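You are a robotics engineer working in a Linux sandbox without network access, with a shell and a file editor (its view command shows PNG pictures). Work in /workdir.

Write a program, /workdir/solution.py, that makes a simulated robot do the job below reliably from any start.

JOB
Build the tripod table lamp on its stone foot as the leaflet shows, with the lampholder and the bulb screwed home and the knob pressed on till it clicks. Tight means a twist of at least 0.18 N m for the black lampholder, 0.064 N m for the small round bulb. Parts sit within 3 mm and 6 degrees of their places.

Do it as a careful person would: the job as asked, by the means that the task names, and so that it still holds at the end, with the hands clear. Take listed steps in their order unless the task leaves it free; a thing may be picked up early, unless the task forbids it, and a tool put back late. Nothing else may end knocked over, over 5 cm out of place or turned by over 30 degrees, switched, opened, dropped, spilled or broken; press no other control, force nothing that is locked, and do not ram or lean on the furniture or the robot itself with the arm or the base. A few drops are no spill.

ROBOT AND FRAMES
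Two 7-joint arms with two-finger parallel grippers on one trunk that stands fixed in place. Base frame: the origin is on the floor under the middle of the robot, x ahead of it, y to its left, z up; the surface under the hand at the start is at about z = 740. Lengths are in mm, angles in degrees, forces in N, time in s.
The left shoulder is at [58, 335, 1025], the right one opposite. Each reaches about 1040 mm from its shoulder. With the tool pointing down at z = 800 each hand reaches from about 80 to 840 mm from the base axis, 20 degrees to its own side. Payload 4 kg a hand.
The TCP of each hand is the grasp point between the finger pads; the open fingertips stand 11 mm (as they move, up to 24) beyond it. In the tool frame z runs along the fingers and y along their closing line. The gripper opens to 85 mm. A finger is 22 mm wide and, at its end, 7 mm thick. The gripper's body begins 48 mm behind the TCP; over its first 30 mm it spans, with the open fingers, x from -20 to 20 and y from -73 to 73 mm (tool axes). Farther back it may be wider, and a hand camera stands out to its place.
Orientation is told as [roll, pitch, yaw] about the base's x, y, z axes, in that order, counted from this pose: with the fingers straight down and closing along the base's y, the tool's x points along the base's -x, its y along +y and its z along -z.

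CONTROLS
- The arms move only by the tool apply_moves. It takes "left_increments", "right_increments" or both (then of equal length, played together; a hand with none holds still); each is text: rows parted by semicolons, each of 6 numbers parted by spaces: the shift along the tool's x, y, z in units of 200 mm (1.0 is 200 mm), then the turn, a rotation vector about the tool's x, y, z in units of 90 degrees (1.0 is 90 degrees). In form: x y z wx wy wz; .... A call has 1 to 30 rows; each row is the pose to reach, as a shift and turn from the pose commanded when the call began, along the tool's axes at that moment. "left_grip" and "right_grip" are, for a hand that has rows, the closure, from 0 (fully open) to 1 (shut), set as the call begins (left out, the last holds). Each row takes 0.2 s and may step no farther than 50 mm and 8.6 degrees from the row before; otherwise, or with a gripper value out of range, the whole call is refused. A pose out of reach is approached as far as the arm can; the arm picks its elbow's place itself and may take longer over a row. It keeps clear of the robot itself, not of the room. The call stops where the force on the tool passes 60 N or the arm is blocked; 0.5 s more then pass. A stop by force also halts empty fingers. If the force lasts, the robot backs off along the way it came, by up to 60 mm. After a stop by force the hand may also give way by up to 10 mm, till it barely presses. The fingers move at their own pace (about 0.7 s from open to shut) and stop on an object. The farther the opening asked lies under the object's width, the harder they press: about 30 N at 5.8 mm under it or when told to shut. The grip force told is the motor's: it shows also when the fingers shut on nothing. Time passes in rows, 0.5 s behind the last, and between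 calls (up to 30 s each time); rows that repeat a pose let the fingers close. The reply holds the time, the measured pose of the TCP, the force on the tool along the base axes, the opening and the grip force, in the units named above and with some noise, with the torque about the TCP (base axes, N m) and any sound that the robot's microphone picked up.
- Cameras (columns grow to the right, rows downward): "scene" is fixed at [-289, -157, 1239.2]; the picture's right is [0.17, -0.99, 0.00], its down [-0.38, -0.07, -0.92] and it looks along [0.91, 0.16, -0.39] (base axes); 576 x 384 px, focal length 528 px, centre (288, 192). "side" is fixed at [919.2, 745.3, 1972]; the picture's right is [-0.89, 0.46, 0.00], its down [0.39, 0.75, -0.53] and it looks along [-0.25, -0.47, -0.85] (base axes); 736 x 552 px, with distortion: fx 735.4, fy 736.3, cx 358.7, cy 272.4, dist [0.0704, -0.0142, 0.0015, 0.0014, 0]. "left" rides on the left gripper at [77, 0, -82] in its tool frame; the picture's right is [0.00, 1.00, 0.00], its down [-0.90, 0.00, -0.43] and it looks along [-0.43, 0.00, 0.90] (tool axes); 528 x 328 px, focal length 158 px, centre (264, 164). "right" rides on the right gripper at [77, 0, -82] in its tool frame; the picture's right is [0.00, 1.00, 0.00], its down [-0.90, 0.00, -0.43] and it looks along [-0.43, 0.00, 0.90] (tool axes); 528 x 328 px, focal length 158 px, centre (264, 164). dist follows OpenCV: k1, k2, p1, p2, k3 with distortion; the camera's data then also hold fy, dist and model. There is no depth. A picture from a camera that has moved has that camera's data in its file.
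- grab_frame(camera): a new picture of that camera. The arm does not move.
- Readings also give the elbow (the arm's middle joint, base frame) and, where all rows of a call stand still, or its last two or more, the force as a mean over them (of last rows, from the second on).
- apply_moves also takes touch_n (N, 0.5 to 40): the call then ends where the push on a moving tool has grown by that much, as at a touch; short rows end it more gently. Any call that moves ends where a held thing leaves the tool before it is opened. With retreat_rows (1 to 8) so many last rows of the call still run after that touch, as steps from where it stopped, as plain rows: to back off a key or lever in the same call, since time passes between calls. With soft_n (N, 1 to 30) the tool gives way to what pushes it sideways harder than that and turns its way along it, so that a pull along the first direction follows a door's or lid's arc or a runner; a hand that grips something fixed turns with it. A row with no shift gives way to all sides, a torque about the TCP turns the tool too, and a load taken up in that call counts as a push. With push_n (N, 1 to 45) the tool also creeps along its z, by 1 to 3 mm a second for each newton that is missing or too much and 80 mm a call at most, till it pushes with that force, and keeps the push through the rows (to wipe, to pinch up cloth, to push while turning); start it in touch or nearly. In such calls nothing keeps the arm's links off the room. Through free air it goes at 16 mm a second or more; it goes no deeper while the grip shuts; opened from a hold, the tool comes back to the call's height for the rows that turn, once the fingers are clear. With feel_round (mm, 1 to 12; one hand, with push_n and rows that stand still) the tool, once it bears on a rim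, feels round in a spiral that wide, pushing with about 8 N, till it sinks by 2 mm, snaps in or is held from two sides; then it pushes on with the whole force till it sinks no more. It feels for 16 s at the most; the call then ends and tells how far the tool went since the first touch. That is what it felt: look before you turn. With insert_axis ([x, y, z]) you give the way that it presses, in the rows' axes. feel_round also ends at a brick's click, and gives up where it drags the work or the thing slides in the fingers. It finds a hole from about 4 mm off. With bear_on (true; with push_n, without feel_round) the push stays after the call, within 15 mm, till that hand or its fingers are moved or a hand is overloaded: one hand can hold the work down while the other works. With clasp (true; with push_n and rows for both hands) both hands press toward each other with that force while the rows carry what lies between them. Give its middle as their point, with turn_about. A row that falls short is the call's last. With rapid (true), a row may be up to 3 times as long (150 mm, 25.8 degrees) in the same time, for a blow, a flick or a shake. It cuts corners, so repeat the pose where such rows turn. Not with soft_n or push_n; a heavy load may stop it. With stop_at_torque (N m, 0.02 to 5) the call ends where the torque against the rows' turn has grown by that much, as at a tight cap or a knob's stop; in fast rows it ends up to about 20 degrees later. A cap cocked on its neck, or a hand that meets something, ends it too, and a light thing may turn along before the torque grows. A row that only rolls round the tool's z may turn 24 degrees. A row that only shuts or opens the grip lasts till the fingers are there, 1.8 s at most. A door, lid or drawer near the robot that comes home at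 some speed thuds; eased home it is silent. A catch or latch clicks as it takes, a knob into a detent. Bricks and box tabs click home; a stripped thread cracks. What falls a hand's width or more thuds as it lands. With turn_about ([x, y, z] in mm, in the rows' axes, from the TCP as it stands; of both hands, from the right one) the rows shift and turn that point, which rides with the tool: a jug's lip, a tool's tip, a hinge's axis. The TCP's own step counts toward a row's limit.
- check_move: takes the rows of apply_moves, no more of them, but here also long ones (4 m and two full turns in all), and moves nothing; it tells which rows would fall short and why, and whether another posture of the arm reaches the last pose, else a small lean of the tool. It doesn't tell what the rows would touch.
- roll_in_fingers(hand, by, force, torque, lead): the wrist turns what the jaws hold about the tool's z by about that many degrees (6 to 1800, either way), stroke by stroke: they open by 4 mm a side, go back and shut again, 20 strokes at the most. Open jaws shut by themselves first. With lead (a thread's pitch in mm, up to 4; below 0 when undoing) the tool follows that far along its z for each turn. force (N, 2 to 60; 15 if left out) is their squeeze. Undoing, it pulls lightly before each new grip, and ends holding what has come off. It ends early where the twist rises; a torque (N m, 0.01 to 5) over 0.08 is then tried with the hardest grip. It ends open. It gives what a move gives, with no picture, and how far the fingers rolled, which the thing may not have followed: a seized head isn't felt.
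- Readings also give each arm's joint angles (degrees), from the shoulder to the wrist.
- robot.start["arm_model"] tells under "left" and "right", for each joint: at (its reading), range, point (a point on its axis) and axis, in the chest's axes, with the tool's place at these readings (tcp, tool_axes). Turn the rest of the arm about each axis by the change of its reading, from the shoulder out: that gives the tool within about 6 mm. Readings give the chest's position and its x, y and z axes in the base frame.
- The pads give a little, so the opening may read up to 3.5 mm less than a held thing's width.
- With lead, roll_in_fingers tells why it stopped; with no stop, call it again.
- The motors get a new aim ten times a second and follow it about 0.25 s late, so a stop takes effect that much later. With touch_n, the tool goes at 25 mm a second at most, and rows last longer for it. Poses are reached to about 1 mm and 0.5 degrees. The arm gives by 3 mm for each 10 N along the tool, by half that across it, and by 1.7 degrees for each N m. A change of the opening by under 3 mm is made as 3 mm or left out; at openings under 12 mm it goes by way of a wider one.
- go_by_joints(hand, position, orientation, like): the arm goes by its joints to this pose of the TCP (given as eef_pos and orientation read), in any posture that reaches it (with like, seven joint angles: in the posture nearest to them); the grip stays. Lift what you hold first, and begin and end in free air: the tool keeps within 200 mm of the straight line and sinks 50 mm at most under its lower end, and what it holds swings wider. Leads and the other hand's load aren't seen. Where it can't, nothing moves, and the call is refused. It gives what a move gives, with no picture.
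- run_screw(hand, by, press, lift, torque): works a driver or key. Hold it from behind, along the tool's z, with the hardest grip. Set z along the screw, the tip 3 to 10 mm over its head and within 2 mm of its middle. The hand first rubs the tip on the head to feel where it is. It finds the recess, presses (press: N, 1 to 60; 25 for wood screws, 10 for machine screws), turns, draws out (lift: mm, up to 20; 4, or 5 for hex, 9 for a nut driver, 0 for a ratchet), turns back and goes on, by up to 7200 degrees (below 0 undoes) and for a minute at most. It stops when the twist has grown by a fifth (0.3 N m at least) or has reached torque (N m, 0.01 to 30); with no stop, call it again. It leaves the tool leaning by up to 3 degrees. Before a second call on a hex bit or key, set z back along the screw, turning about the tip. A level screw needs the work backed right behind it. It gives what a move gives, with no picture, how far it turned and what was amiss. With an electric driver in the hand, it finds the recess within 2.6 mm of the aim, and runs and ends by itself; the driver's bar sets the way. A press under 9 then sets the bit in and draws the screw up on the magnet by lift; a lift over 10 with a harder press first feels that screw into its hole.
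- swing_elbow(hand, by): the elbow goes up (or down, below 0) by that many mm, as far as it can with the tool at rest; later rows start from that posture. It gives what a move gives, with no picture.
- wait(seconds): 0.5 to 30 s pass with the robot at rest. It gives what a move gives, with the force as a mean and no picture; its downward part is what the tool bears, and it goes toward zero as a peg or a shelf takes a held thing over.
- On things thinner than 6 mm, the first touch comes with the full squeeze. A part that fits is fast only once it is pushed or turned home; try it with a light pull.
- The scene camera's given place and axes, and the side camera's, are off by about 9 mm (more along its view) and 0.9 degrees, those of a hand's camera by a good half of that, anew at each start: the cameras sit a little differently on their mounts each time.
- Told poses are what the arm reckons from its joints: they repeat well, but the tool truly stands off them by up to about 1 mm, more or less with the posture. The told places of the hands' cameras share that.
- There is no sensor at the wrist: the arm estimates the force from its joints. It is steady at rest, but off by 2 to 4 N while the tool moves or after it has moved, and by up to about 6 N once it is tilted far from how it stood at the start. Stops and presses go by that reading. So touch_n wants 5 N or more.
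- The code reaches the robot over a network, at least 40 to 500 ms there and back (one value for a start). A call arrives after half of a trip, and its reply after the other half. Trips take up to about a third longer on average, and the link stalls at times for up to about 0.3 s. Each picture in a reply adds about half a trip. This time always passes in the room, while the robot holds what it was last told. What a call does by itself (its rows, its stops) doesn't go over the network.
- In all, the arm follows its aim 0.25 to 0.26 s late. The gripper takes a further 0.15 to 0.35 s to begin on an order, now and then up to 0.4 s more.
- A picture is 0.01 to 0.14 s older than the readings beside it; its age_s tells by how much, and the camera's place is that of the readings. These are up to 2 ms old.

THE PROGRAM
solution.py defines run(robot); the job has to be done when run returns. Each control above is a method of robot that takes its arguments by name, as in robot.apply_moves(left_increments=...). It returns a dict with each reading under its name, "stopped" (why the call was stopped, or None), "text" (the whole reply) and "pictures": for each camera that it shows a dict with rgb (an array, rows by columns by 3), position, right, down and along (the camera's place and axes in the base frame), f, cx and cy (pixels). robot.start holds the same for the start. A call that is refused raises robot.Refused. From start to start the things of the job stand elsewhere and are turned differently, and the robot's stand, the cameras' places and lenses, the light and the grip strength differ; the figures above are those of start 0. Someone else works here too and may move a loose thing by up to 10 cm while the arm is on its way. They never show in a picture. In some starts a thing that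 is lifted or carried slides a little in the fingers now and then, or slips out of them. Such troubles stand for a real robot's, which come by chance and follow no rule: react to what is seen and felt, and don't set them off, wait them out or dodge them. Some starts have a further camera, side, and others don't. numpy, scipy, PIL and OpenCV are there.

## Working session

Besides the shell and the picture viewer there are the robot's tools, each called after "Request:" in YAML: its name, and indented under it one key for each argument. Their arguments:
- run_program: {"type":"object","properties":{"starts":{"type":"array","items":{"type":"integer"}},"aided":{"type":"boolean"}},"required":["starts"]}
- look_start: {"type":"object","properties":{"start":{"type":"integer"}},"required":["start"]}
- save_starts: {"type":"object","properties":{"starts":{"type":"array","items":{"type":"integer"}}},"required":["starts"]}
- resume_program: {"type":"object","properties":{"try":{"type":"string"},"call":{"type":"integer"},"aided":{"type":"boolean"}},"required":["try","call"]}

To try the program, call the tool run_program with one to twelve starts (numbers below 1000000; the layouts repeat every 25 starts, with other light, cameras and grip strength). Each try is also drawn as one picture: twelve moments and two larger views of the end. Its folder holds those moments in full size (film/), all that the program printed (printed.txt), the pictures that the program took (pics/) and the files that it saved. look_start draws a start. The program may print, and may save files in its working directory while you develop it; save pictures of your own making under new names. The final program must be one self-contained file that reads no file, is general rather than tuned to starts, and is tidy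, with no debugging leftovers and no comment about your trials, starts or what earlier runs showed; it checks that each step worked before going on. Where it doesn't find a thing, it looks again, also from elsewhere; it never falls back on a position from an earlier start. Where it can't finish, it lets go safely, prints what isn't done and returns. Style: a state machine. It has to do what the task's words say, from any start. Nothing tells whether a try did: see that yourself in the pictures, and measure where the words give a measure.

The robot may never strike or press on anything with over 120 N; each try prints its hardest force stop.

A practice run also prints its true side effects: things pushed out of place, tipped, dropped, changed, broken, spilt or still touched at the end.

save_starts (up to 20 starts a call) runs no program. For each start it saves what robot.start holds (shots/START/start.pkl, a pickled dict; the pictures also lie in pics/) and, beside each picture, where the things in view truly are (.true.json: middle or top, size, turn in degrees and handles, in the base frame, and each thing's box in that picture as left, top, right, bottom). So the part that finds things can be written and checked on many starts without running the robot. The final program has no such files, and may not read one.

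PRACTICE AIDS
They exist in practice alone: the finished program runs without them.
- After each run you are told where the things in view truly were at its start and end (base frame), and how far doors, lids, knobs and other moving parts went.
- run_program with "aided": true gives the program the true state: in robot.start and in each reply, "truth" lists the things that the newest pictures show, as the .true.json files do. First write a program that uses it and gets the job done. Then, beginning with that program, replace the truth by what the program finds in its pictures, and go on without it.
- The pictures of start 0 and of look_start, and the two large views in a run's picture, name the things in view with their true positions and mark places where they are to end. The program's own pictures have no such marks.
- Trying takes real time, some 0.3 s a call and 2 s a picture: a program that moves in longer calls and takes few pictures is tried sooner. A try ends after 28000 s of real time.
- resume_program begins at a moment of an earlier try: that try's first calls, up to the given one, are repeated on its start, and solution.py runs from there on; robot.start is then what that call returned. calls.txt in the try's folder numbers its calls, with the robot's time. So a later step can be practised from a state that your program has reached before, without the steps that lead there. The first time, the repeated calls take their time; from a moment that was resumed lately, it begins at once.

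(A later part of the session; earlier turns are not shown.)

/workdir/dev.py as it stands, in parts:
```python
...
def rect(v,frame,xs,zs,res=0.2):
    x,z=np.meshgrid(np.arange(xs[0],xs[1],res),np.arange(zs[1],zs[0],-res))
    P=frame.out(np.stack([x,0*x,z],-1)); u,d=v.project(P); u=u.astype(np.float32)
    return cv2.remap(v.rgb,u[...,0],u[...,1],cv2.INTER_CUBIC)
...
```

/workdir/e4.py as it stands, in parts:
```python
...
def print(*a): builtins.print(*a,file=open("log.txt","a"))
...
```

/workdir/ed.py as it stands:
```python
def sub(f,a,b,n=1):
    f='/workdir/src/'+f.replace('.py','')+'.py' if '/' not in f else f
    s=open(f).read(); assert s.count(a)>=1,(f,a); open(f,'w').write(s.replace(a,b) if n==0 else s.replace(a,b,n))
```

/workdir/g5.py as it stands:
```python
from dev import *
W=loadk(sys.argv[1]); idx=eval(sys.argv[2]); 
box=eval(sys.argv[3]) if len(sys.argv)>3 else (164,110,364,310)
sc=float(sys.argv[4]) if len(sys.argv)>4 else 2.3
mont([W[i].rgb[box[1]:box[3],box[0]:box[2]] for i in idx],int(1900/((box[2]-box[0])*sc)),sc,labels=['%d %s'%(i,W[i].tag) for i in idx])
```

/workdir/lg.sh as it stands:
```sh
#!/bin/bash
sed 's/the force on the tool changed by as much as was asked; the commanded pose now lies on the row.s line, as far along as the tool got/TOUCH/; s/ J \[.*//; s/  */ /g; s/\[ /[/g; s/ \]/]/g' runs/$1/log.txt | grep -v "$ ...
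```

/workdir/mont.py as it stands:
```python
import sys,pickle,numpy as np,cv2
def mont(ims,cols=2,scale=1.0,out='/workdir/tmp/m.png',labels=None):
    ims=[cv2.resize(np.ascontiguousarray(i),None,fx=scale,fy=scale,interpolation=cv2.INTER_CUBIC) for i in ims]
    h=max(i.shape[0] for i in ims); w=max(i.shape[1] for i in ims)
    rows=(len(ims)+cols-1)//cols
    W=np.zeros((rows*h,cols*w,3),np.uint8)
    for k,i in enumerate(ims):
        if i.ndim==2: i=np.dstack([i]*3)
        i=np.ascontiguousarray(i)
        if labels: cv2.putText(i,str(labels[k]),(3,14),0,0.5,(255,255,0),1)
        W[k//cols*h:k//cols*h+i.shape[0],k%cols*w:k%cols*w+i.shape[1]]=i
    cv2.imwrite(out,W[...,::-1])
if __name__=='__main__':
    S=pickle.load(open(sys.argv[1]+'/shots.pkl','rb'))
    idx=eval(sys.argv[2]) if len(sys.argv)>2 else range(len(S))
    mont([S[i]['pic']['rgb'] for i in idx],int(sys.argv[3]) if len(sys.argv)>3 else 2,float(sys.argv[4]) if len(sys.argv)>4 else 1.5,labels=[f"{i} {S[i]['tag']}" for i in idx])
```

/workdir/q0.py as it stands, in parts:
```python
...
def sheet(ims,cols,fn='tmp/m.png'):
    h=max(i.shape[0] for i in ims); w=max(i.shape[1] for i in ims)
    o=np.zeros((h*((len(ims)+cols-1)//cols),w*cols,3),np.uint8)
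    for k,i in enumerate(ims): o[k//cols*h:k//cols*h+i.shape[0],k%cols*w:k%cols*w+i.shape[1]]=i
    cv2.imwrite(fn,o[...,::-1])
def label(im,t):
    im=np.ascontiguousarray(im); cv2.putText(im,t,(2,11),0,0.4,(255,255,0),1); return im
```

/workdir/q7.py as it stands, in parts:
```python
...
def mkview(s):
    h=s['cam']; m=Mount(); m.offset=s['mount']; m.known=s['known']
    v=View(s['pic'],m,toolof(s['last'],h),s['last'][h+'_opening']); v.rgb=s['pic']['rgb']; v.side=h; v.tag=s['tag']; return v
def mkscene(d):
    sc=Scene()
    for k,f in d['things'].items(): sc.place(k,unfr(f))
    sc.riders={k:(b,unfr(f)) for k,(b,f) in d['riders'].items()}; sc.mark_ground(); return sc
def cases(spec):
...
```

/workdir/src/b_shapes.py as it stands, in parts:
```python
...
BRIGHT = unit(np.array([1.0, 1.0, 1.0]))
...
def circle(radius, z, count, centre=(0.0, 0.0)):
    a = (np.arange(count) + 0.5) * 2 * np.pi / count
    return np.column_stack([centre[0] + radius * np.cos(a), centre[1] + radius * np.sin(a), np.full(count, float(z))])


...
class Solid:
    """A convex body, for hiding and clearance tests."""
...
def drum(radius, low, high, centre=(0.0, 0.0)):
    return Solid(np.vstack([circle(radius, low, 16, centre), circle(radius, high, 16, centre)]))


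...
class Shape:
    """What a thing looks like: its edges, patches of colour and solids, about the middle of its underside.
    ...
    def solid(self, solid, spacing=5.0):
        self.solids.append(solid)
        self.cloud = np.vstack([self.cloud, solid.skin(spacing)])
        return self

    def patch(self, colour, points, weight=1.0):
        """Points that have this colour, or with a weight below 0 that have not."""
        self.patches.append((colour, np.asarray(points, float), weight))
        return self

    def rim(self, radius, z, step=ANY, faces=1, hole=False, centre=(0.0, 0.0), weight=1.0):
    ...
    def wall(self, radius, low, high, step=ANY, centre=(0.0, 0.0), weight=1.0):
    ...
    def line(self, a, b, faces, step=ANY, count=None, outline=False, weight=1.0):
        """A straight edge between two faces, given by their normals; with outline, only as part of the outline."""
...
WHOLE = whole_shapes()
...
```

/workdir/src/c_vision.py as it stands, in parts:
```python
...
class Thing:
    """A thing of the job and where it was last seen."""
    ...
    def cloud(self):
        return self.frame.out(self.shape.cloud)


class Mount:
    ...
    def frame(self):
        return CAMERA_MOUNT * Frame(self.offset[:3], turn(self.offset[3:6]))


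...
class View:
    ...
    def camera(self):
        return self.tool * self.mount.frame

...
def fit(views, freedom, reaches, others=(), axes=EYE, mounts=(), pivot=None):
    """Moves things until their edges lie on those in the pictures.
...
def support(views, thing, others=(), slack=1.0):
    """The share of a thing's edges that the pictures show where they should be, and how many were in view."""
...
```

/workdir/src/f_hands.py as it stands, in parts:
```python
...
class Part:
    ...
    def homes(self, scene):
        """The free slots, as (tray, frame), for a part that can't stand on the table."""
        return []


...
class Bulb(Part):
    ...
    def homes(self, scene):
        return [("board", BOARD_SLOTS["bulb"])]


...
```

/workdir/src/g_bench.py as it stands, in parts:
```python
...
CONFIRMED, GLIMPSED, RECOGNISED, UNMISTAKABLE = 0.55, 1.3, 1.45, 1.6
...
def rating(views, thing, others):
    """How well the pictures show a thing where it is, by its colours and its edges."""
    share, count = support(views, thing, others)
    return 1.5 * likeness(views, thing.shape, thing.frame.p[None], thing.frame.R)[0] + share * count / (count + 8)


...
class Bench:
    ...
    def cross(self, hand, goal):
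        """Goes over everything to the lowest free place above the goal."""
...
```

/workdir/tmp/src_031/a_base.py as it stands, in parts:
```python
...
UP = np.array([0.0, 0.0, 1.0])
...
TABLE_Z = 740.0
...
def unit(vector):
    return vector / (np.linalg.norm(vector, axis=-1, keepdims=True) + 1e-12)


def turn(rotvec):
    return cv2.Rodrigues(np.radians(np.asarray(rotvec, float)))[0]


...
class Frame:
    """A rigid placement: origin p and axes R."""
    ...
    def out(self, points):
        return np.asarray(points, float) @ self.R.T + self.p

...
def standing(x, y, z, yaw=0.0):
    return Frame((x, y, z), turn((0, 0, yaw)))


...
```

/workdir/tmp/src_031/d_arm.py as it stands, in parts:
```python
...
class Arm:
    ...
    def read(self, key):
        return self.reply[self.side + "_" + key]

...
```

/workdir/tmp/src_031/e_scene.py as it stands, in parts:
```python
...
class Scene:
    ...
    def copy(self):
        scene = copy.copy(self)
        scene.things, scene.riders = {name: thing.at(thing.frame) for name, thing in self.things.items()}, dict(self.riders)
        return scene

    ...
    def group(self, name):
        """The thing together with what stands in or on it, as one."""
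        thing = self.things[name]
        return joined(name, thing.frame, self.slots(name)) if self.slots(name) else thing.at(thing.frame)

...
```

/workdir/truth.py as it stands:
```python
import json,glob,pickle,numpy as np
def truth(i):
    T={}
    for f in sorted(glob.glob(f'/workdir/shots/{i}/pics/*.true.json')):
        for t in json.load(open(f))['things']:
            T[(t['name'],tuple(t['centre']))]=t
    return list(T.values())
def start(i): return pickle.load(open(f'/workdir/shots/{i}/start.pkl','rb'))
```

```bash
cd /workdir; cat dev.py q0.py | head -120; ./lg.sh 034_start161 "confirm\|offset\|cal \|find\|track\|try" 170 | sed -n 60,120p; python3 g5.py runs/034_start161 "[21,22,274,275]" "(114,60,414,310)" 1.55
```

```text
import pickle,glob,time,sys,os,json
src=''.join(open(f).read() for f in sorted(glob.glob('/workdir/src/*.py')))
exec(compile(src,'all','exec'))
from mont import mont
from truth import truth,start
np.set_printoptions(precision=2,suppress=True,linewidth=160)
def toolof(r,h): return Frame(r[h+'_eef_pos'],Rotation.from_euler('xyz',r[h+'_orientation'],degrees=True).as_matrix()@np.diag([-1.,1,-1]))
def camtool(p):
    u,_,vt=np.linalg.svd(np.array([p['right'],p['down'],p['along']]).T)
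    return Frame(p['position'],u@vt)*CAMERA_MOUNT.inverse()
def load(run,M=None,usecam=False):
    M=M or {'left':Mount(),'right':Mount()}; W=[]
    for s in pickle.load(open(run+'/shots.pkl','rb')):
        h=s['cam']
        if 'last' in s: v=View(s['pic'],M[h],camtool(s['pic']) if usecam else toolof(s['last'],h),s['last'][h+'_opening'])
        else: v=View(s['pic'],M[h],camtool(s['pic']),s['opening'])
        v.rgb=s['pic']['rgb']; v.side=h; W.append(v)
    return W,M
def overlay(v,things,sc=3,box=None,others=(),around=None,half=70):
    im=cv2.resize(np.clip(v.image,0,255).astype(np.uint8),None,fx=sc,fy=sc,interpolation=cv2.INTER_CUBIC)
    for t in things:
        P,n,s,g,_,_=v.edges(t,1.5,others)
        for u,a,b in zip((v.project(P)[0]+.5)*sc-.5,s,g):
            cv2.circle(im,(int(round(u[0])),int(round(u[1]))),1,(0,255,0) if abs(a)<1 and b>6 else (255,0,255),-1)
    if around is not None:
        u=np.clip(v.project(np.array(around,float))[0],half,v.size-half).astype(int); box=(u[0]-half,u[1]-half,u[0]+half,u[1]+half)
    if box: im=im[box[1]*sc:box[3]*sc,box[0]*sc:box[2]*sc]
    return im
def cal0():
    offs,things=pickle.load(open('/workdir/tmp/cal0.pkl','rb'))
    W,M=load('/workdir/runs/005_start0')
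    for h in M: M[h].offset=offs[h]; M[h].known=True
    return W,M,[Thing(n,Frame(p,R)) for n,p,R in things]
def rect(v,frame,xs,zs,res=0.2):
    x,z=np.meshgrid(np.arange(xs[0],xs[1],res),np.arange(zs[1],zs[0],-res))
    P=frame.out(np.stack([x,0*x,z],-1)); u,d=v.project(P); u=u.astype(np.float32)
    return cv2.remap(v.rgb,u[...,0],u[...,1],cv2.INTER_CUBIC)
def loadk(run):
    W=[]
    for s in pickle.load(open(run+'/shots.pkl','rb')):
        h=s['cam']; m=Mount(); m.offset=s['mount']; m.known=s['known']
        v=View(s['pic'],m,toolof(s['last'],h),s['last'][h+'_opening']); v.rgb=s['pic']['rgb']; v.side=h; v.tag=s['tag']; v.last=s['last']; W.append(v)
    return W
exec(open('/workdir/hooks.py').read())
def log(*a): print(*[('%.2f'%x if isinstance(x,float) else x) for x in a])
def keep(*a): pass
def residuals(pairs,others,reach=1.5,label=''):
    """pairs: (view, thing). Per edge primitive: offset outward (horizontal) and up, in mm."""
    sh=pairs[0][1].shape
    for k,e in enumerate(sh.edges):
        A=[];b=[];w=[];P=[]
        for v,t in pairs:
            s1=copy.copy(sh); s1.edges=[e]; t1=Thing(t.name,t.frame,s1)
            pts,n,shift,g,_,_=v.edges(t1,reach,[o for o in others if o.name!=t.name]+[t])
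            if not len(pts): continue
            allp,_,out,_,_=s1.outline(t.frame.into(v.camera.p)); loc=t.frame.into(pts)
            o=out[np.linalg.norm(loc[:,None]-allp[None],axis=2).argmin(1)]*[1,1,0]; o=unit(o)@t.frame.R.T
            pull,_=v.pulls(pts,n); A.append(np.c_[(pull*o).sum(1),pull@t.frame.R[:,2]]); b.append(shift); w.append(np.clip((g-4)/12,0,1)); P.append(loc)
        if not A: continue
        A=np.vstack(A);b=np.concatenate(b);w=np.concatenate(w);P=np.vstack(P); x=np.zeros(2)
        for _ in range(8):
            r=w/(1+((b-A@x)/.3)**2); H=A.T@(A*r[:,None])+np.eye(2)*.05; x=np.linalg.solve(H,A.T@(r*b))
        print('%s %2d n=%4d w=%.2f at r=%.1f z=%.1f  d_out=%.2f d_z=%.2f +-%s mad=%.2f'%(label,k,len(b),w.mean(),np.hypot(P[:,0],P[:,1]).mean(),P[:,2].mean(),x[0],x[1],np.sqrt(np.diag(np.linalg.inv(H)))*.3,np.median(abs(b-A@x)[w>.3]) if (w>.3).any() else -1))
exec(open('dev.py').read())
DROPS=[]
def load_drops(runs):
    out=[]
    for r in runs:
        W=loadk('runs/'+r)
        for d in pickle.load(open('runs/'+r+'/drops.pkl','rb')):
            sc=Scene()
            for k,f in d['things'].items(): sc.place(k,unfr(f))
            sc.riders={k:(b,unfr(f)) for k,(b,f) in d['riders'].items()}
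            sc.mark_ground()
            d.update(run=r,scene=sc,F=W[slice(*d['far'])],N=W[slice(*d['near'])]); out.append(d)
    return out
def crop(v,p,half,sc):
    u=np.clip(v.project(np.array(p,float))[0],half,v.size-half).astype(int)
    return cv2.resize(v.rgb[u[1]-half:u[1]+half,u[0]-half:u[0]+half],None,fx=sc,fy=sc,interpolation=cv2.INTER_CUBIC)
def sheet(ims,cols,fn='tmp/m.png'):
    h=max(i.shape[0] for i in ims); w=max(i.shape[1] for i in ims)
    o=np.zeros((h*((len(ims)+cols-1)//cols),w*cols,3),np.uint8)
    for k,i in enumerate(ims): o[k//cols*h:k//cols*h+i.shape[0],k%cols*w:k%cols*w+i.shape[1]]=i
    cv2.imwrite(fn,o[...,::-1])
def label(im,t):
    im=np.ascontiguousarray(im); cv2.putText(im,t,(2,11),0,0.4,(255,255,0),1); return im
[866|101] examine bulb 1.09 [595.76 492.94 786.73] lean 88.0 axis [-0.94 0.34 0.03]
[866|101] true [583. 498. 773.] tilt 0 yaw -84.00 err [12.76 -5.06 13.73]
[866|101] TROUBLE the bulb is nowhere to be seen
[892|106] examine bulb 1.65 [582.05 492.85 773.9] lean 21.1 axis [0.04 0.36 0.93]
[892|106] true [583. 498. 773.] tilt 0 yaw -84.00 err [-0.95 -5.15 0.9]
[892|106] ends [104.45 -6.84]
[893|106] ===== bulb left -15.00 0.00 -5.11
[893|106] retrieve bulb to board [60. 32. 6.] lean 0 pick 6.03 put -15.00 width 39 worth -5.11
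[910|108] grasp bulb op 38.40 off [0.41 0.3 0.39] [1.56 0.13 0.3]
[1173|137] TROUBLE the bulb does not go in
[1175|137] retrieve bulb to board [60. 32. 6.] lean 0 pick None put -15.13 width 39 worth -6.21
[1404|165] TROUBLE the bulb does not go in
[1406|165] retrieve bulb to board [60. 32. 6.] lean 0 pick None put -15.13 width 39 worth -7.30
[1623|193] TROUBLE the bulb does not go in
[1625|193] retrieve bulb to board [60. 32. 6.] lean 0 pick None put -15.13 width 39 worth -8.39
[1843|221] TROUBLE the bulb does not go in
[1846|221] retrieve bulb to board [60. 32. 6.] lean 0 pick None put -15.13 width 39 worth -9.48
[2068|249] TROUBLE the bulb does not go in
[2071|249] retrieve bulb to board [60. 32. 6.] lean 0 pick None put -12.43 width 39 worth -10.53
[2318|277] examine bulb 2.17 [342.28 129.81 762.26] lean 2.1 axis [0.03 0.02 1.]
[2318|277] true [347. 142. 772.] tilt 76 yaw -100.00 err [-4.72 -12.19 -9.74]
[2318|277] ends [87.68 -41.68]
[2321|277] ===== bulb left -5.00 0.00 -5.68
[2321|277] retrieve bulb to board [60. 32. 6.] lean 0 pick -5.30 put -5.00 width 39 worth -5.68
[2335|279] TROUBLE the left hand was stopped: stopped in row 5 (left hand): TOUCH
[2345|279] END ['bulb', 'leg 2', 'leg 3']
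```

View /workdir/tmp/m.png

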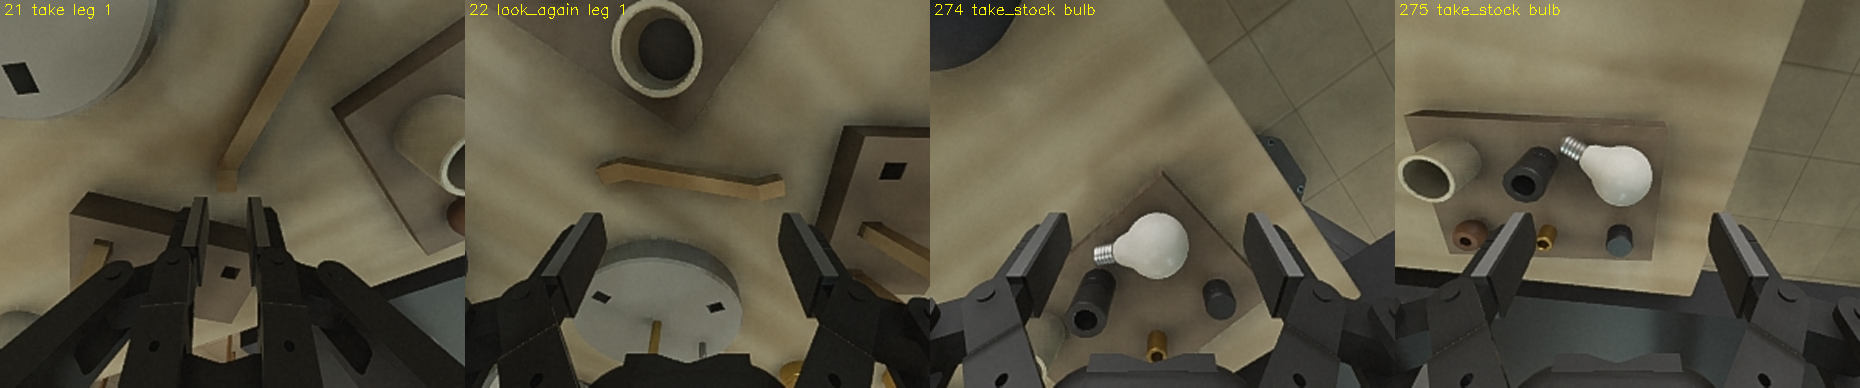

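```bash
cd /workdir; cat > q12.py <<'E'
exec(open('q7.py').read().split("SPEC=")[0])
C=cases(['034_start161','034_start163'])
for i,d in enumerate(C): print(i,d['run'],d['name'],d['true']['centre'],d['true']['tilt'],d['true']['yaw'])
d=[d for d in C if d['name']=='bulb' and d['true']['tilt']>60][0]
N=[mkview(s) for s in d['S']]; sc=mkscene(d)
sh=WHOLE['bulb']; best=[]
for yaw in range(0,360,20):
    R=turn((0,0,yaw))@turn((0,d['true']['tilt'],0)); t=Thing('bulb',Frame(d['p']-R@sh.middle,R),sh)
    fit(N,{t:(3,3,3,15,15,15)},(6,4,3,2,1.5),sc.standing(),pivot=UP*47); best.append((support(N,t,sc.standing()),yaw,t))
best.sort(key=lambda e:-e[0][0]*e[0][1]); print([(b[0],b[1]) for b in best[:4]]); t=best[0][2]; print(t.frame.out(sh.middle),t.frame.lean)
ims=[]
for v in N:
    z=t.frame.R[:,2]; x=unit(np.cross(z,v.camera.p-t.frame.out(UP*30))); F=Frame(t.frame.p,np.column_stack([x,np.cross(z,x),z]))
    im=rect(v,F,(-25,25),(-5,72),0.125).copy()
    for zz in range(0,70,5): cv2.line(im,(0,int((72-zz)*8)),(30,int((72-zz)*8)),(255,255,0),1); cv2.putText(im,str(zz),(32,int((72-zz)*8)+4),0,0.4,(255,255,0))
    for xx in range(-20,21,5): cv2.line(im,(int((xx+25)*8),0),(int((xx+25)*8),616),(0,255,255) if xx%10==0 else (0,120,120),1)
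    ims.append(label(im,'%.0f'%np.degrees(np.arccos(z@unit(v.camera.p-t.frame.out(UP*30))))))
sheet(ims,5)
E
python3 q12.py
```

```text
0 034_start161 leg 1 [381.0, 307.0, 745.0] 90 -124.0
1 034_start161 leg 1 [381.0, 307.0, 745.0] 90 -124.0
2 034_start161 leg 1 [572.0, 634.0, 745.0] 90 -140.0
3 034_start161 leg 1 [281.0, 404.0, 804.0] 3 -51.0
4 034_start161 bulb [583.0, 498.0, 773.0] 0 -84.0
5 034_start161 bulb [583.0, 498.0, 773.0] 0 -84.0
6 034_start161 bulb [347.0, 142.0, 772.0] 76 -100.0
7 034_start163 leg 1 [863.0, 196.0, 749.0] 67 -148.0
8 034_start163 leg 1 [522.0, 108.0, 749.0] 67 -120.0
9 034_start163 leg 1 [643.0, 173.0, 804.0] 3 -149.0
10 034_start163 bulb [463.0, -178.0, 773.0] 0 -142.0
11 034_start163 bulb [463.0, -178.0, 773.0] 0 -142.0
12 034_start163 bulb [409.0, -114.0, 773.0] 73 162.0
[((0.8787158489227295, 176), 260), ((0.8395926731654575, 175), 240), ((0.8242461368955416, 174), 280), ((0.7714445883767647, 171), 220)]
[346.56 142.91 772.34] 73.6603307365664
```

View /workdir/tmp/m.png

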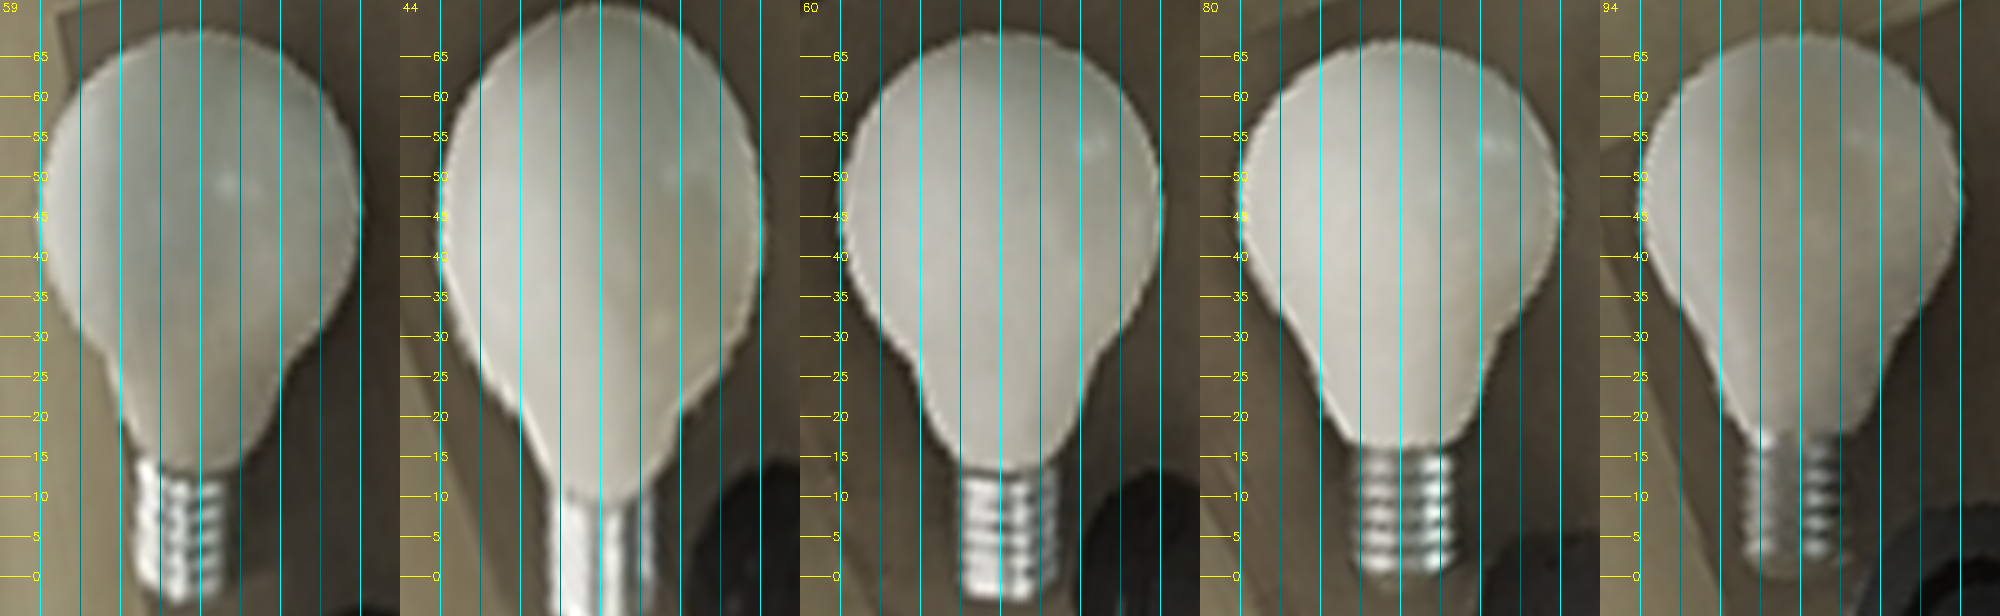

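```bash
cd /workdir; cp -r src tmp/src_034; cat ed.py; python3 - <<'E'
from ed import sub
sub('b_shapes','''    shapes["bulb"].patch("white", circle(31, 47, 12), -0.7).solid(drum(7, 0, 28), 4)
    shapes["bulb"].solid(Solid(np.vstack([circle(r, z, 14) for r, z in ((8, 22), (18, 38), (20, 47), (17, 58), (7, 66))])), 4)
''','''    shapes["bulb"].patch("white", circle(31, 47, 12), -0.7).solid(drum(7, 0, 18), 4)
    for profile in (((8, 18), (13, 31)), ((13, 32), (18, 38), (20, 47), (17, 58), (7, 66))):
        shapes["bulb"].solid(Solid(np.vstack([circle(radius, z, 14) for radius, z in profile])), 4)
''')
sub('b_shapes','''    more["bulb"], more["leg"] = Shape(0, 0).rim(6.6, 1.5, faces=-1).wall(6.8, 1, 16), Shape(0, 0)
''','''    more["bulb"], more["leg"] = Shape(0, 0).rim(6.2, 1.5, faces=-1).wall(6.3, 1, 16), Shape(0, 0)
    for radius, z in ((9.3, 21), (10.4, 24), (11.5, 27)):
        more["bulb"].wall(radius, z - 0.7, z + 0.7, BRIGHT)
''')
sub('f_hands','''class Bulb(Part):
    stands = False

''','''class Bulb(Part):
''')
sub('f_hands','''        """The free slots, as (tray, frame), for a part that can't stand on the table."""''','''        """The free slots that it fits into, as (tray, frame)."""''')
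sub('f_hands','''    for tray, slot in part.homes(scene):
        mouth''','''    for tray, slot in () if part.stands else part.homes(scene):
        mouth''')
sub('g_bench','''            propped = props.query((loose.frame * inner).out(WHOLE[kind].cloud))[0].min() < 7
            found.append((rating(views, loose, others) - (0.05 if propped else 0.3), loose.frame * inner))
''','''            cloud = (loose.frame * inner).out(WHOLE[kind].cloud)
            rise = cloud[:, 2].min() - TABLE_Z
            doubt = 0.05 if props.query(cloud)[0].min() < 7 else 0.3 if rise > 2 else 0.15
            found.append((rating(views, loose, others) - doubt - 0.1 * max(0.0, -2 - rise), loose.frame * inner))
''')
sub('g_bench','''        if share < CONFIRMED and count >= 15:''','''        if share < (DOUBTFUL if group.kind == "leg" else CONFIRMED) and count >= 15:''')
sub('g_bench','''            if share < 0.35 and count >= 10:''','''            if share < DOUBTFUL and count >= 10:''')
sub('g_bench','''                if share < 0.35 and count >= 15:''','''                if share < DOUBTFUL and count >= 15:''')
sub('g_bench','''CONFIRMED, GLIMPSED, RECOGNISED, UNMISTAKABLE = 0.55, 1.3, 1.45, 1.6''','''DOUBTFUL, CONFIRMED = 0.35, 0.55  # shares of a thing's edges that are seen
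GLIMPSED, RECOGNISED, UNMISTAKABLE = 1.3, 1.45, 1.6  # ratings''')
E
sed -i "s/^SPEC='/SPEC='034_start161,034_start163,/" q7.py; time python3 q7.py all
```

```text
def sub(f,a,b,n=1):
    f='/workdir/src/'+f.replace('.py','')+'.py' if '/' not in f else f
    s=open(f).read(); assert s.count(a)>=1,(f,a); open(f,'w').write(s.replace(a,b) if n==0 else s.replace(a,b,n))
 0 161 leg 1   tilt  90 | q 1.99 sup 0.88/236 lean 90 err [0.1 0.4 0. ] ends [182.   171.65] 11s 
 1 161 leg 1   tilt  90 | q 2.01 sup 0.80/235 lean 90 err [-0.5  0.3  0. ] ends [140.16 190.64] 11s 
 2 161 leg 1   tilt  90 | q 1.76 sup 0.82/262 lean 90 err [ 0.2 -0.2  0. ] ends [199.02 116.15] 12s 
 3 161 leg 1   tilt   3 | q 1.86 sup 0.60/255 lean 3 err [-0.1  0.  -0.3] ends [132.92  67.45] 12s 
 4 161 bulb    tilt   0 | q 1.52 sup 0.81/183 lean 0 err [-0.5 -0.3  0. ] ends [ 85.34 -68.62] 5s 
 5 161 bulb    tilt   0 | q 1.49 sup 0.83/191 lean 0 err [-0.5 -0.3  0. ] ends [ 92.57 -76.86] 5s 
 6 161 bulb    tilt  76 | q 2.13 sup 0.90/237 lean 74 err [-0.4  0.6  1.7] ends [134.35 -42.06] 5s 
 7 163 leg 1   tilt  67 | q 1.98 sup 0.91/181 lean 67 err [ 0.2 -0.2 -0.1] ends [151.16 128.58] 11s 
 8 163 leg 1   tilt  67 | q 1.92 sup 0.84/273 lean 67 err [ 0.4  0.9 -0.1] ends [212.61 162.92] 10s 
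 9 163 leg 1   tilt   3 | q 1.74 sup 0.79/241 lean 3 err [-0.3 -0.3 -0.3] ends [173.82 118.45] 11s 
10 163 bulb    tilt   0 | q 1.76 sup 0.80/170 lean 0 err [-0.5  0.2  0. ] ends [ 85.76 -45.66] 5s 
11 163 bulb    tilt   0 | q 1.50 sup 0.79/177 lean 0 err [-0.6  0.2  0. ] ends [ 83.74 -57.81] 5s 
12 163 bulb    tilt  73 | q 2.10 sup 0.91/233 lean 74 err [-0.2  0.6  0.7] ends [127.93 -45.58] 5s 
13 150 knob    tilt   0 | q 1.77 sup 0.75/103 lean 3 err [0.1 0.5 0.2] ends [  3.   -17.31] 4s 
14 150 leg 1   tilt   0 | q 2.19 sup 0.65/198 lean 0 err [0.3 0.9 0. ] ends [118.23  61.96] 9s 
15 150 leg 3   tilt 126 | q 1.58 sup 0.84/186 lean 126 err [1.4 1.  1.1] ends [123.23 122.21] 10s 
16 150 leg 3   tilt 126 | q 1.70 sup 0.80/195 lean 53 err [1.4 0.8 0.7] ends [131.95 126.18] 9s <<<
17 151 leg 1   tilt 101 | q 1.82 sup 0.73/150 lean 103 err [-0.   0.2 -0.3] ends [88.31 89.97] 8s 
18 151 leg 1   tilt 101 | q 1.81 sup 0.83/160 lean 103 err [-0.1  0.2  0.3] ends [ 87.74 103.84] 8s 
19 160 knob    tilt  86 | q 1.68 sup 0.78/143 lean 90 err [ 1.   0.8 -0.3] ends [10.04 -4.2 ] 3s 
20 160 knob    tilt 180 | q 1.80 sup 0.90/161 lean 176 err [0.2 1.5 1.2] ends [ 2.99 23.61] 3s 
21 160 knob    tilt  86 | q 1.62 sup 0.71/139 lean 90 err [ 0.6  0.8 -0.3] ends [  7.25 -10.18] 3s 
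22 160 knob    tilt   0 | q 1.69 sup 0.83/102 lean 0 err [ 0.9  1.3 -0.9] ends [  3.  -16.5] 3s 
23 160 collar  tilt  90 | q 1.66 sup 0.71/304 lean 90 err [ 0.7  1.  -0.2] ends [31.25  9.  ] 3s 
24 160 collar  tilt 180 | q 2.04 sup 0.87/341 lean 180 err [ 0.1  0.8 -0.1] ends [67.33 -1.38] 4s 
25 160 collar  tilt 180 | q 2.03 sup 0.84/346 lean 180 err [ 0.3  0.8 -0.1] ends [62.2  -1.19] 4s 
26 160 collar  tilt  90 | q 1.71 sup 0.72/304 lean 90 err [ 0.8  1.2 -0.2] ends [ 6.35 27.65] 4s 
27 160 collar  tilt   0 | q 2.24 sup 0.95/232 lean 0 err [ 0.3  0.9 -0.1] ends [ 28.27 -41.21] 4s 
28 160 cup     tilt  90 | q 1.56 sup 0.86/335 lean 91 err [0.7 0.6 0.9] ends [38.37 13.61] 4s 
29 160 cup     tilt 180 | q 2.12 sup 0.94/303 lean 179 err [-0.1  1.3  1.6] ends [ 15.93 -40.69] 4s 
30 160 cup     tilt  90 | q 1.42 sup 0.66/336 lean 90 err [ 0.7  1.8 -0.7] ends [45.06 -3.49] 4s 
31 160 cup     tilt   0 | q 1.93 sup 0.79/302 lean 0 err [0.8 0.6 0. ] ends [-12.03 123.76] 4s 
32 160 holder  tilt  90 | q 1.89 sup 0.84/224 lean 90 err [ 0.9  0.9 -0.5] ends [14.6  -9.07] 4s 
33 160 holder  tilt 180 | q 1.67 sup 0.89/216 lean 180 err [0.5 0.9 0. ] ends [ 22.27 -11.4 ] 4s 
34 160 holder  tilt  90 | q 1.81 sup 0.92/223 lean 90 err [0.  1.4 0.4] ends [ 21.93 -10.02] 4s 
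35 160 holder  tilt   0 | q 1.70 sup 0.88/216 lean 0 err [0.9 1.  0. ] ends [ 30.27 -17.4 ] 4s 
36 135 knob    tilt   0 | q 2.07 sup 1.00/34 lean 0 err [-0.2 -0.7 -0.9] ends [  3.  -10.2] 3s 
37 135 collar  tilt   0 | q 2.30 sup 0.99/144 lean 0 err [-0.1 -1.  -0.1] ends [ 24.53 -13.31] 3s 
38 135 bead    tilt  90 | q 2.25 sup 1.00/60 lean 90 err [ 0.8 -0.1  0.8]  2s 
39 135 sleeve  tilt   0 | q 2.30 sup 1.00/92 lean 0 err [ 0.5 -0.  -0.1]  2s 
40 135 cup     tilt  26 | q 2.09 sup 0.76/189 lean 0 err [ -0.2  -2.9 -13. ] ends [ 7.2  35.55] 3s <<<
41 135 holder  tilt  90 | q 2.09 sup 0.85/114 lean 90 err [-0.4 -0.7 -0.5] ends [ 2.49 -1.71] 3s 
42 135 cover   tilt  90 | q 1.89 sup 0.93/95 lean 90 err [ 0.1 -0.1  0.2]  2s 
43 135 bulb    tilt  73 | q 2.01 sup 0.89/118 lean 74 err [ 0.6 -1.2 -0.3] ends [57.53 -5.98] 3s 
44 141 knob    tilt   0 | q 2.04 sup 0.96/51 lean 11 err [  1.1   0.6 -13.2] ends [  2.95 -13.75] 3s <<<
45 141 leg 1   tilt  90 | q 2.12 sup 0.95/161 lean 90 err [-0.2  0.2  0. ] ends [ 87.36 156.56] 6s 
46 141 collar  tilt  90 | q 2.11 sup 0.91/169 lean 87 err [0.7 0.5 7.3] ends [20.85 11.04] 3s <<<
47 141 bead    tilt  90 | q 2.22 sup 0.95/79 lean 90 err [0.9 0.1 0.8]  2s 
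48 141 sleeve  tilt   0 | q 2.16 sup 0.89/103 lean 3 err [ 0.2  0.2 -3. ]  2s <<<
49 141 holder  tilt   0 | q 2.08 sup 0.96/96 lean 0 err [ 0.4 -0.6  0. ] ends [ 20.85 -13.8 ] 3s 
50 141 cover   tilt   0 | q 1.97 sup 0.84/240 lean 2 err [-0.8 -0.1  4. ]  2s <<<
51 141 bulb    tilt  79 | q 1.77 sup 0.72/165 lean 99 err [ 0.5 -0.5  5. ] ends [ 61.21 -11.01] 3s <<<
52 141 tube    tilt  90 | q 2.20 sup 0.99/204 lean 90 err [ 0.3 -0.7 -0.5]  2s 
53 141 leg 2   tilt  83 | q 2.12 sup 0.97/151 lean 90 err [-0.7  1.2 -6. ] ends [140.02  95.56] 7s <<<
54 141 shade   tilt  16 | q 2.07 sup 0.97/629 lean 16 err [-1.  -0.5 -0.1] ends [368.   -36.82] 2s 
55 145 knob    tilt   0 | q 1.93 sup 0.91/51 lean 0 err [-0.5 -0.6 -0.9] ends [  3.  -13.8] 3s 
56 145 leg 1   tilt 127 | q 2.19 sup 0.97/145 lean 72 err [-6.4  1.5 -4.4] ends [93.08 76.72] 7s <<<
57 145 collar  tilt   0 | q 1.99 sup 1.00/132 lean 0 err [-0.7 -0.2 -0.1] ends [28.2   0.33] 3s 
58 145 bead    tilt  90 | q 2.25 sup 1.00/60 lean 90 err [-1.  -0.1  0.8]  2s 
59 145 sleeve  tilt  90 | q 2.17 sup 0.91/70 lean 90 err [-0.8  0.8  0.1]  2s 
60 145 cup     tilt   0 | q 2.27 sup 0.95/183 lean 0 err [-0.8 -0.6  0. ] ends [20.53 86.78] 3s 
61 145 holder  tilt  90 | q 2.17 sup 0.97/96 lean 90 err [-0.3 -0.6 -0.5] ends [ 0. -0.] 3s 
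62 145 cover   tilt  90 | q 1.93 sup 0.93/109 lean 90 err [-0.2  0.1 -0.8]  2s 
63 145 bulb    tilt  73 | q 2.22 sup 0.91/156 lean 74 err [-0.3 -0.2  0.7] ends [ 92.36 -10.42] 3s 
64 145 leg 3   tilt 113 | q 2.13 sup 1.00/117 lean 101 err [-2.7  8.6  3.6] ends [119.38 114.38] 7s <<<
65 145 tube    tilt  90 | q 2.25 sup 1.00/201 lean 90 err [ 0.2 -0.7  0.5]  2s 
66 145 leg 2   tilt 105 | q 2.11 sup 0.97/147 lean 100 err [-0.4  0.1 -3. ] ends [118.67 113.84] 7s 
67 145 shade   tilt  15 | q 1.94 sup 0.90/640 lean 13 err [ 0.  -1.6 -0.8] ends [404.12 -41.46] 2s 
68 138 knob    tilt   0 | q 2.07 sup 0.91/51 lean 0 err [-0.1 -0.  -0.9] ends [  3.  -13.8] 3s 
69 138 leg 1   tilt  67 | q 1.93 sup 0.95/103 lean 113 err [-0.2  0.2 -0.1] ends [79.7  89.82] 7s <<<
real	2m50.498s
user	5m29.082s
sys	0m0.770s
```

```bash
cd /workdir; sed -i 's/GLIMPSED, RECOGNISED, UNMISTAKABLE = 1.3, 1.45, 1.6/GLIMPSED, RECOGNISED, UNMISTAKABLE = 1.3, 1.4, 1.6/' src/g_bench.py; python3 build.py; cat sm.py
```

```text
2581 lines
import sys,re,glob
for r in sorted(sum([glob.glob('runs/'+a+'*') for a in sys.argv[1:]],[])):
    print('##',r[5:],end=' '); line=''
    for l in open(r+'/log.txt'):
        m=re.match(r'\[\d+\|(\d+)\] (.*)',l)
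        if not m:
            if 'Error' in l: line+=' !!'+l.strip()
            continue
        n,t=m.groups(); t=re.sub(r' +',' ',t).replace('[ ','[').replace(' ]',']')
        if t.startswith('====='):
            w=t.split(); line+=' | '+''.join(w[1:-4])[:4]+':'+w[-4][0]+'%d'%float(w[-3])+('i' if abs(float(w[-2]))>90 else '')+('(%d)'%float(w[-1]) if float(w[-1])<-12 else '')
        elif t.startswith('try'): line+=' %.0f'%float(re.search(r'level (\S+)',t).group(1))
        elif t.startswith('track') and 'SLID' in t:
            v=re.search(r'turn (\S+) under \[(.*?)\] margin (\S+)',t); u=[float(x) for x in v.group(2).split()]
            line+=' S(%.1f,z%.1f,%s°,m%.0f)'%((u[0]**2+u[1]**2)**.5,u[2],v.group(1),float(v.group(3)))
        elif t.startswith(('TROUBLE','DROP','LOST','END','retrieve')): line+=' <<#%s %s>>'%(n,t[:110].replace('TROUBLE ',''))
        elif t.startswith('check'):
            w=t.split()
            if float(w[-2])<0.6: line+=' C%s/%s'%(w[-2],w[-1])
    print(line)
```

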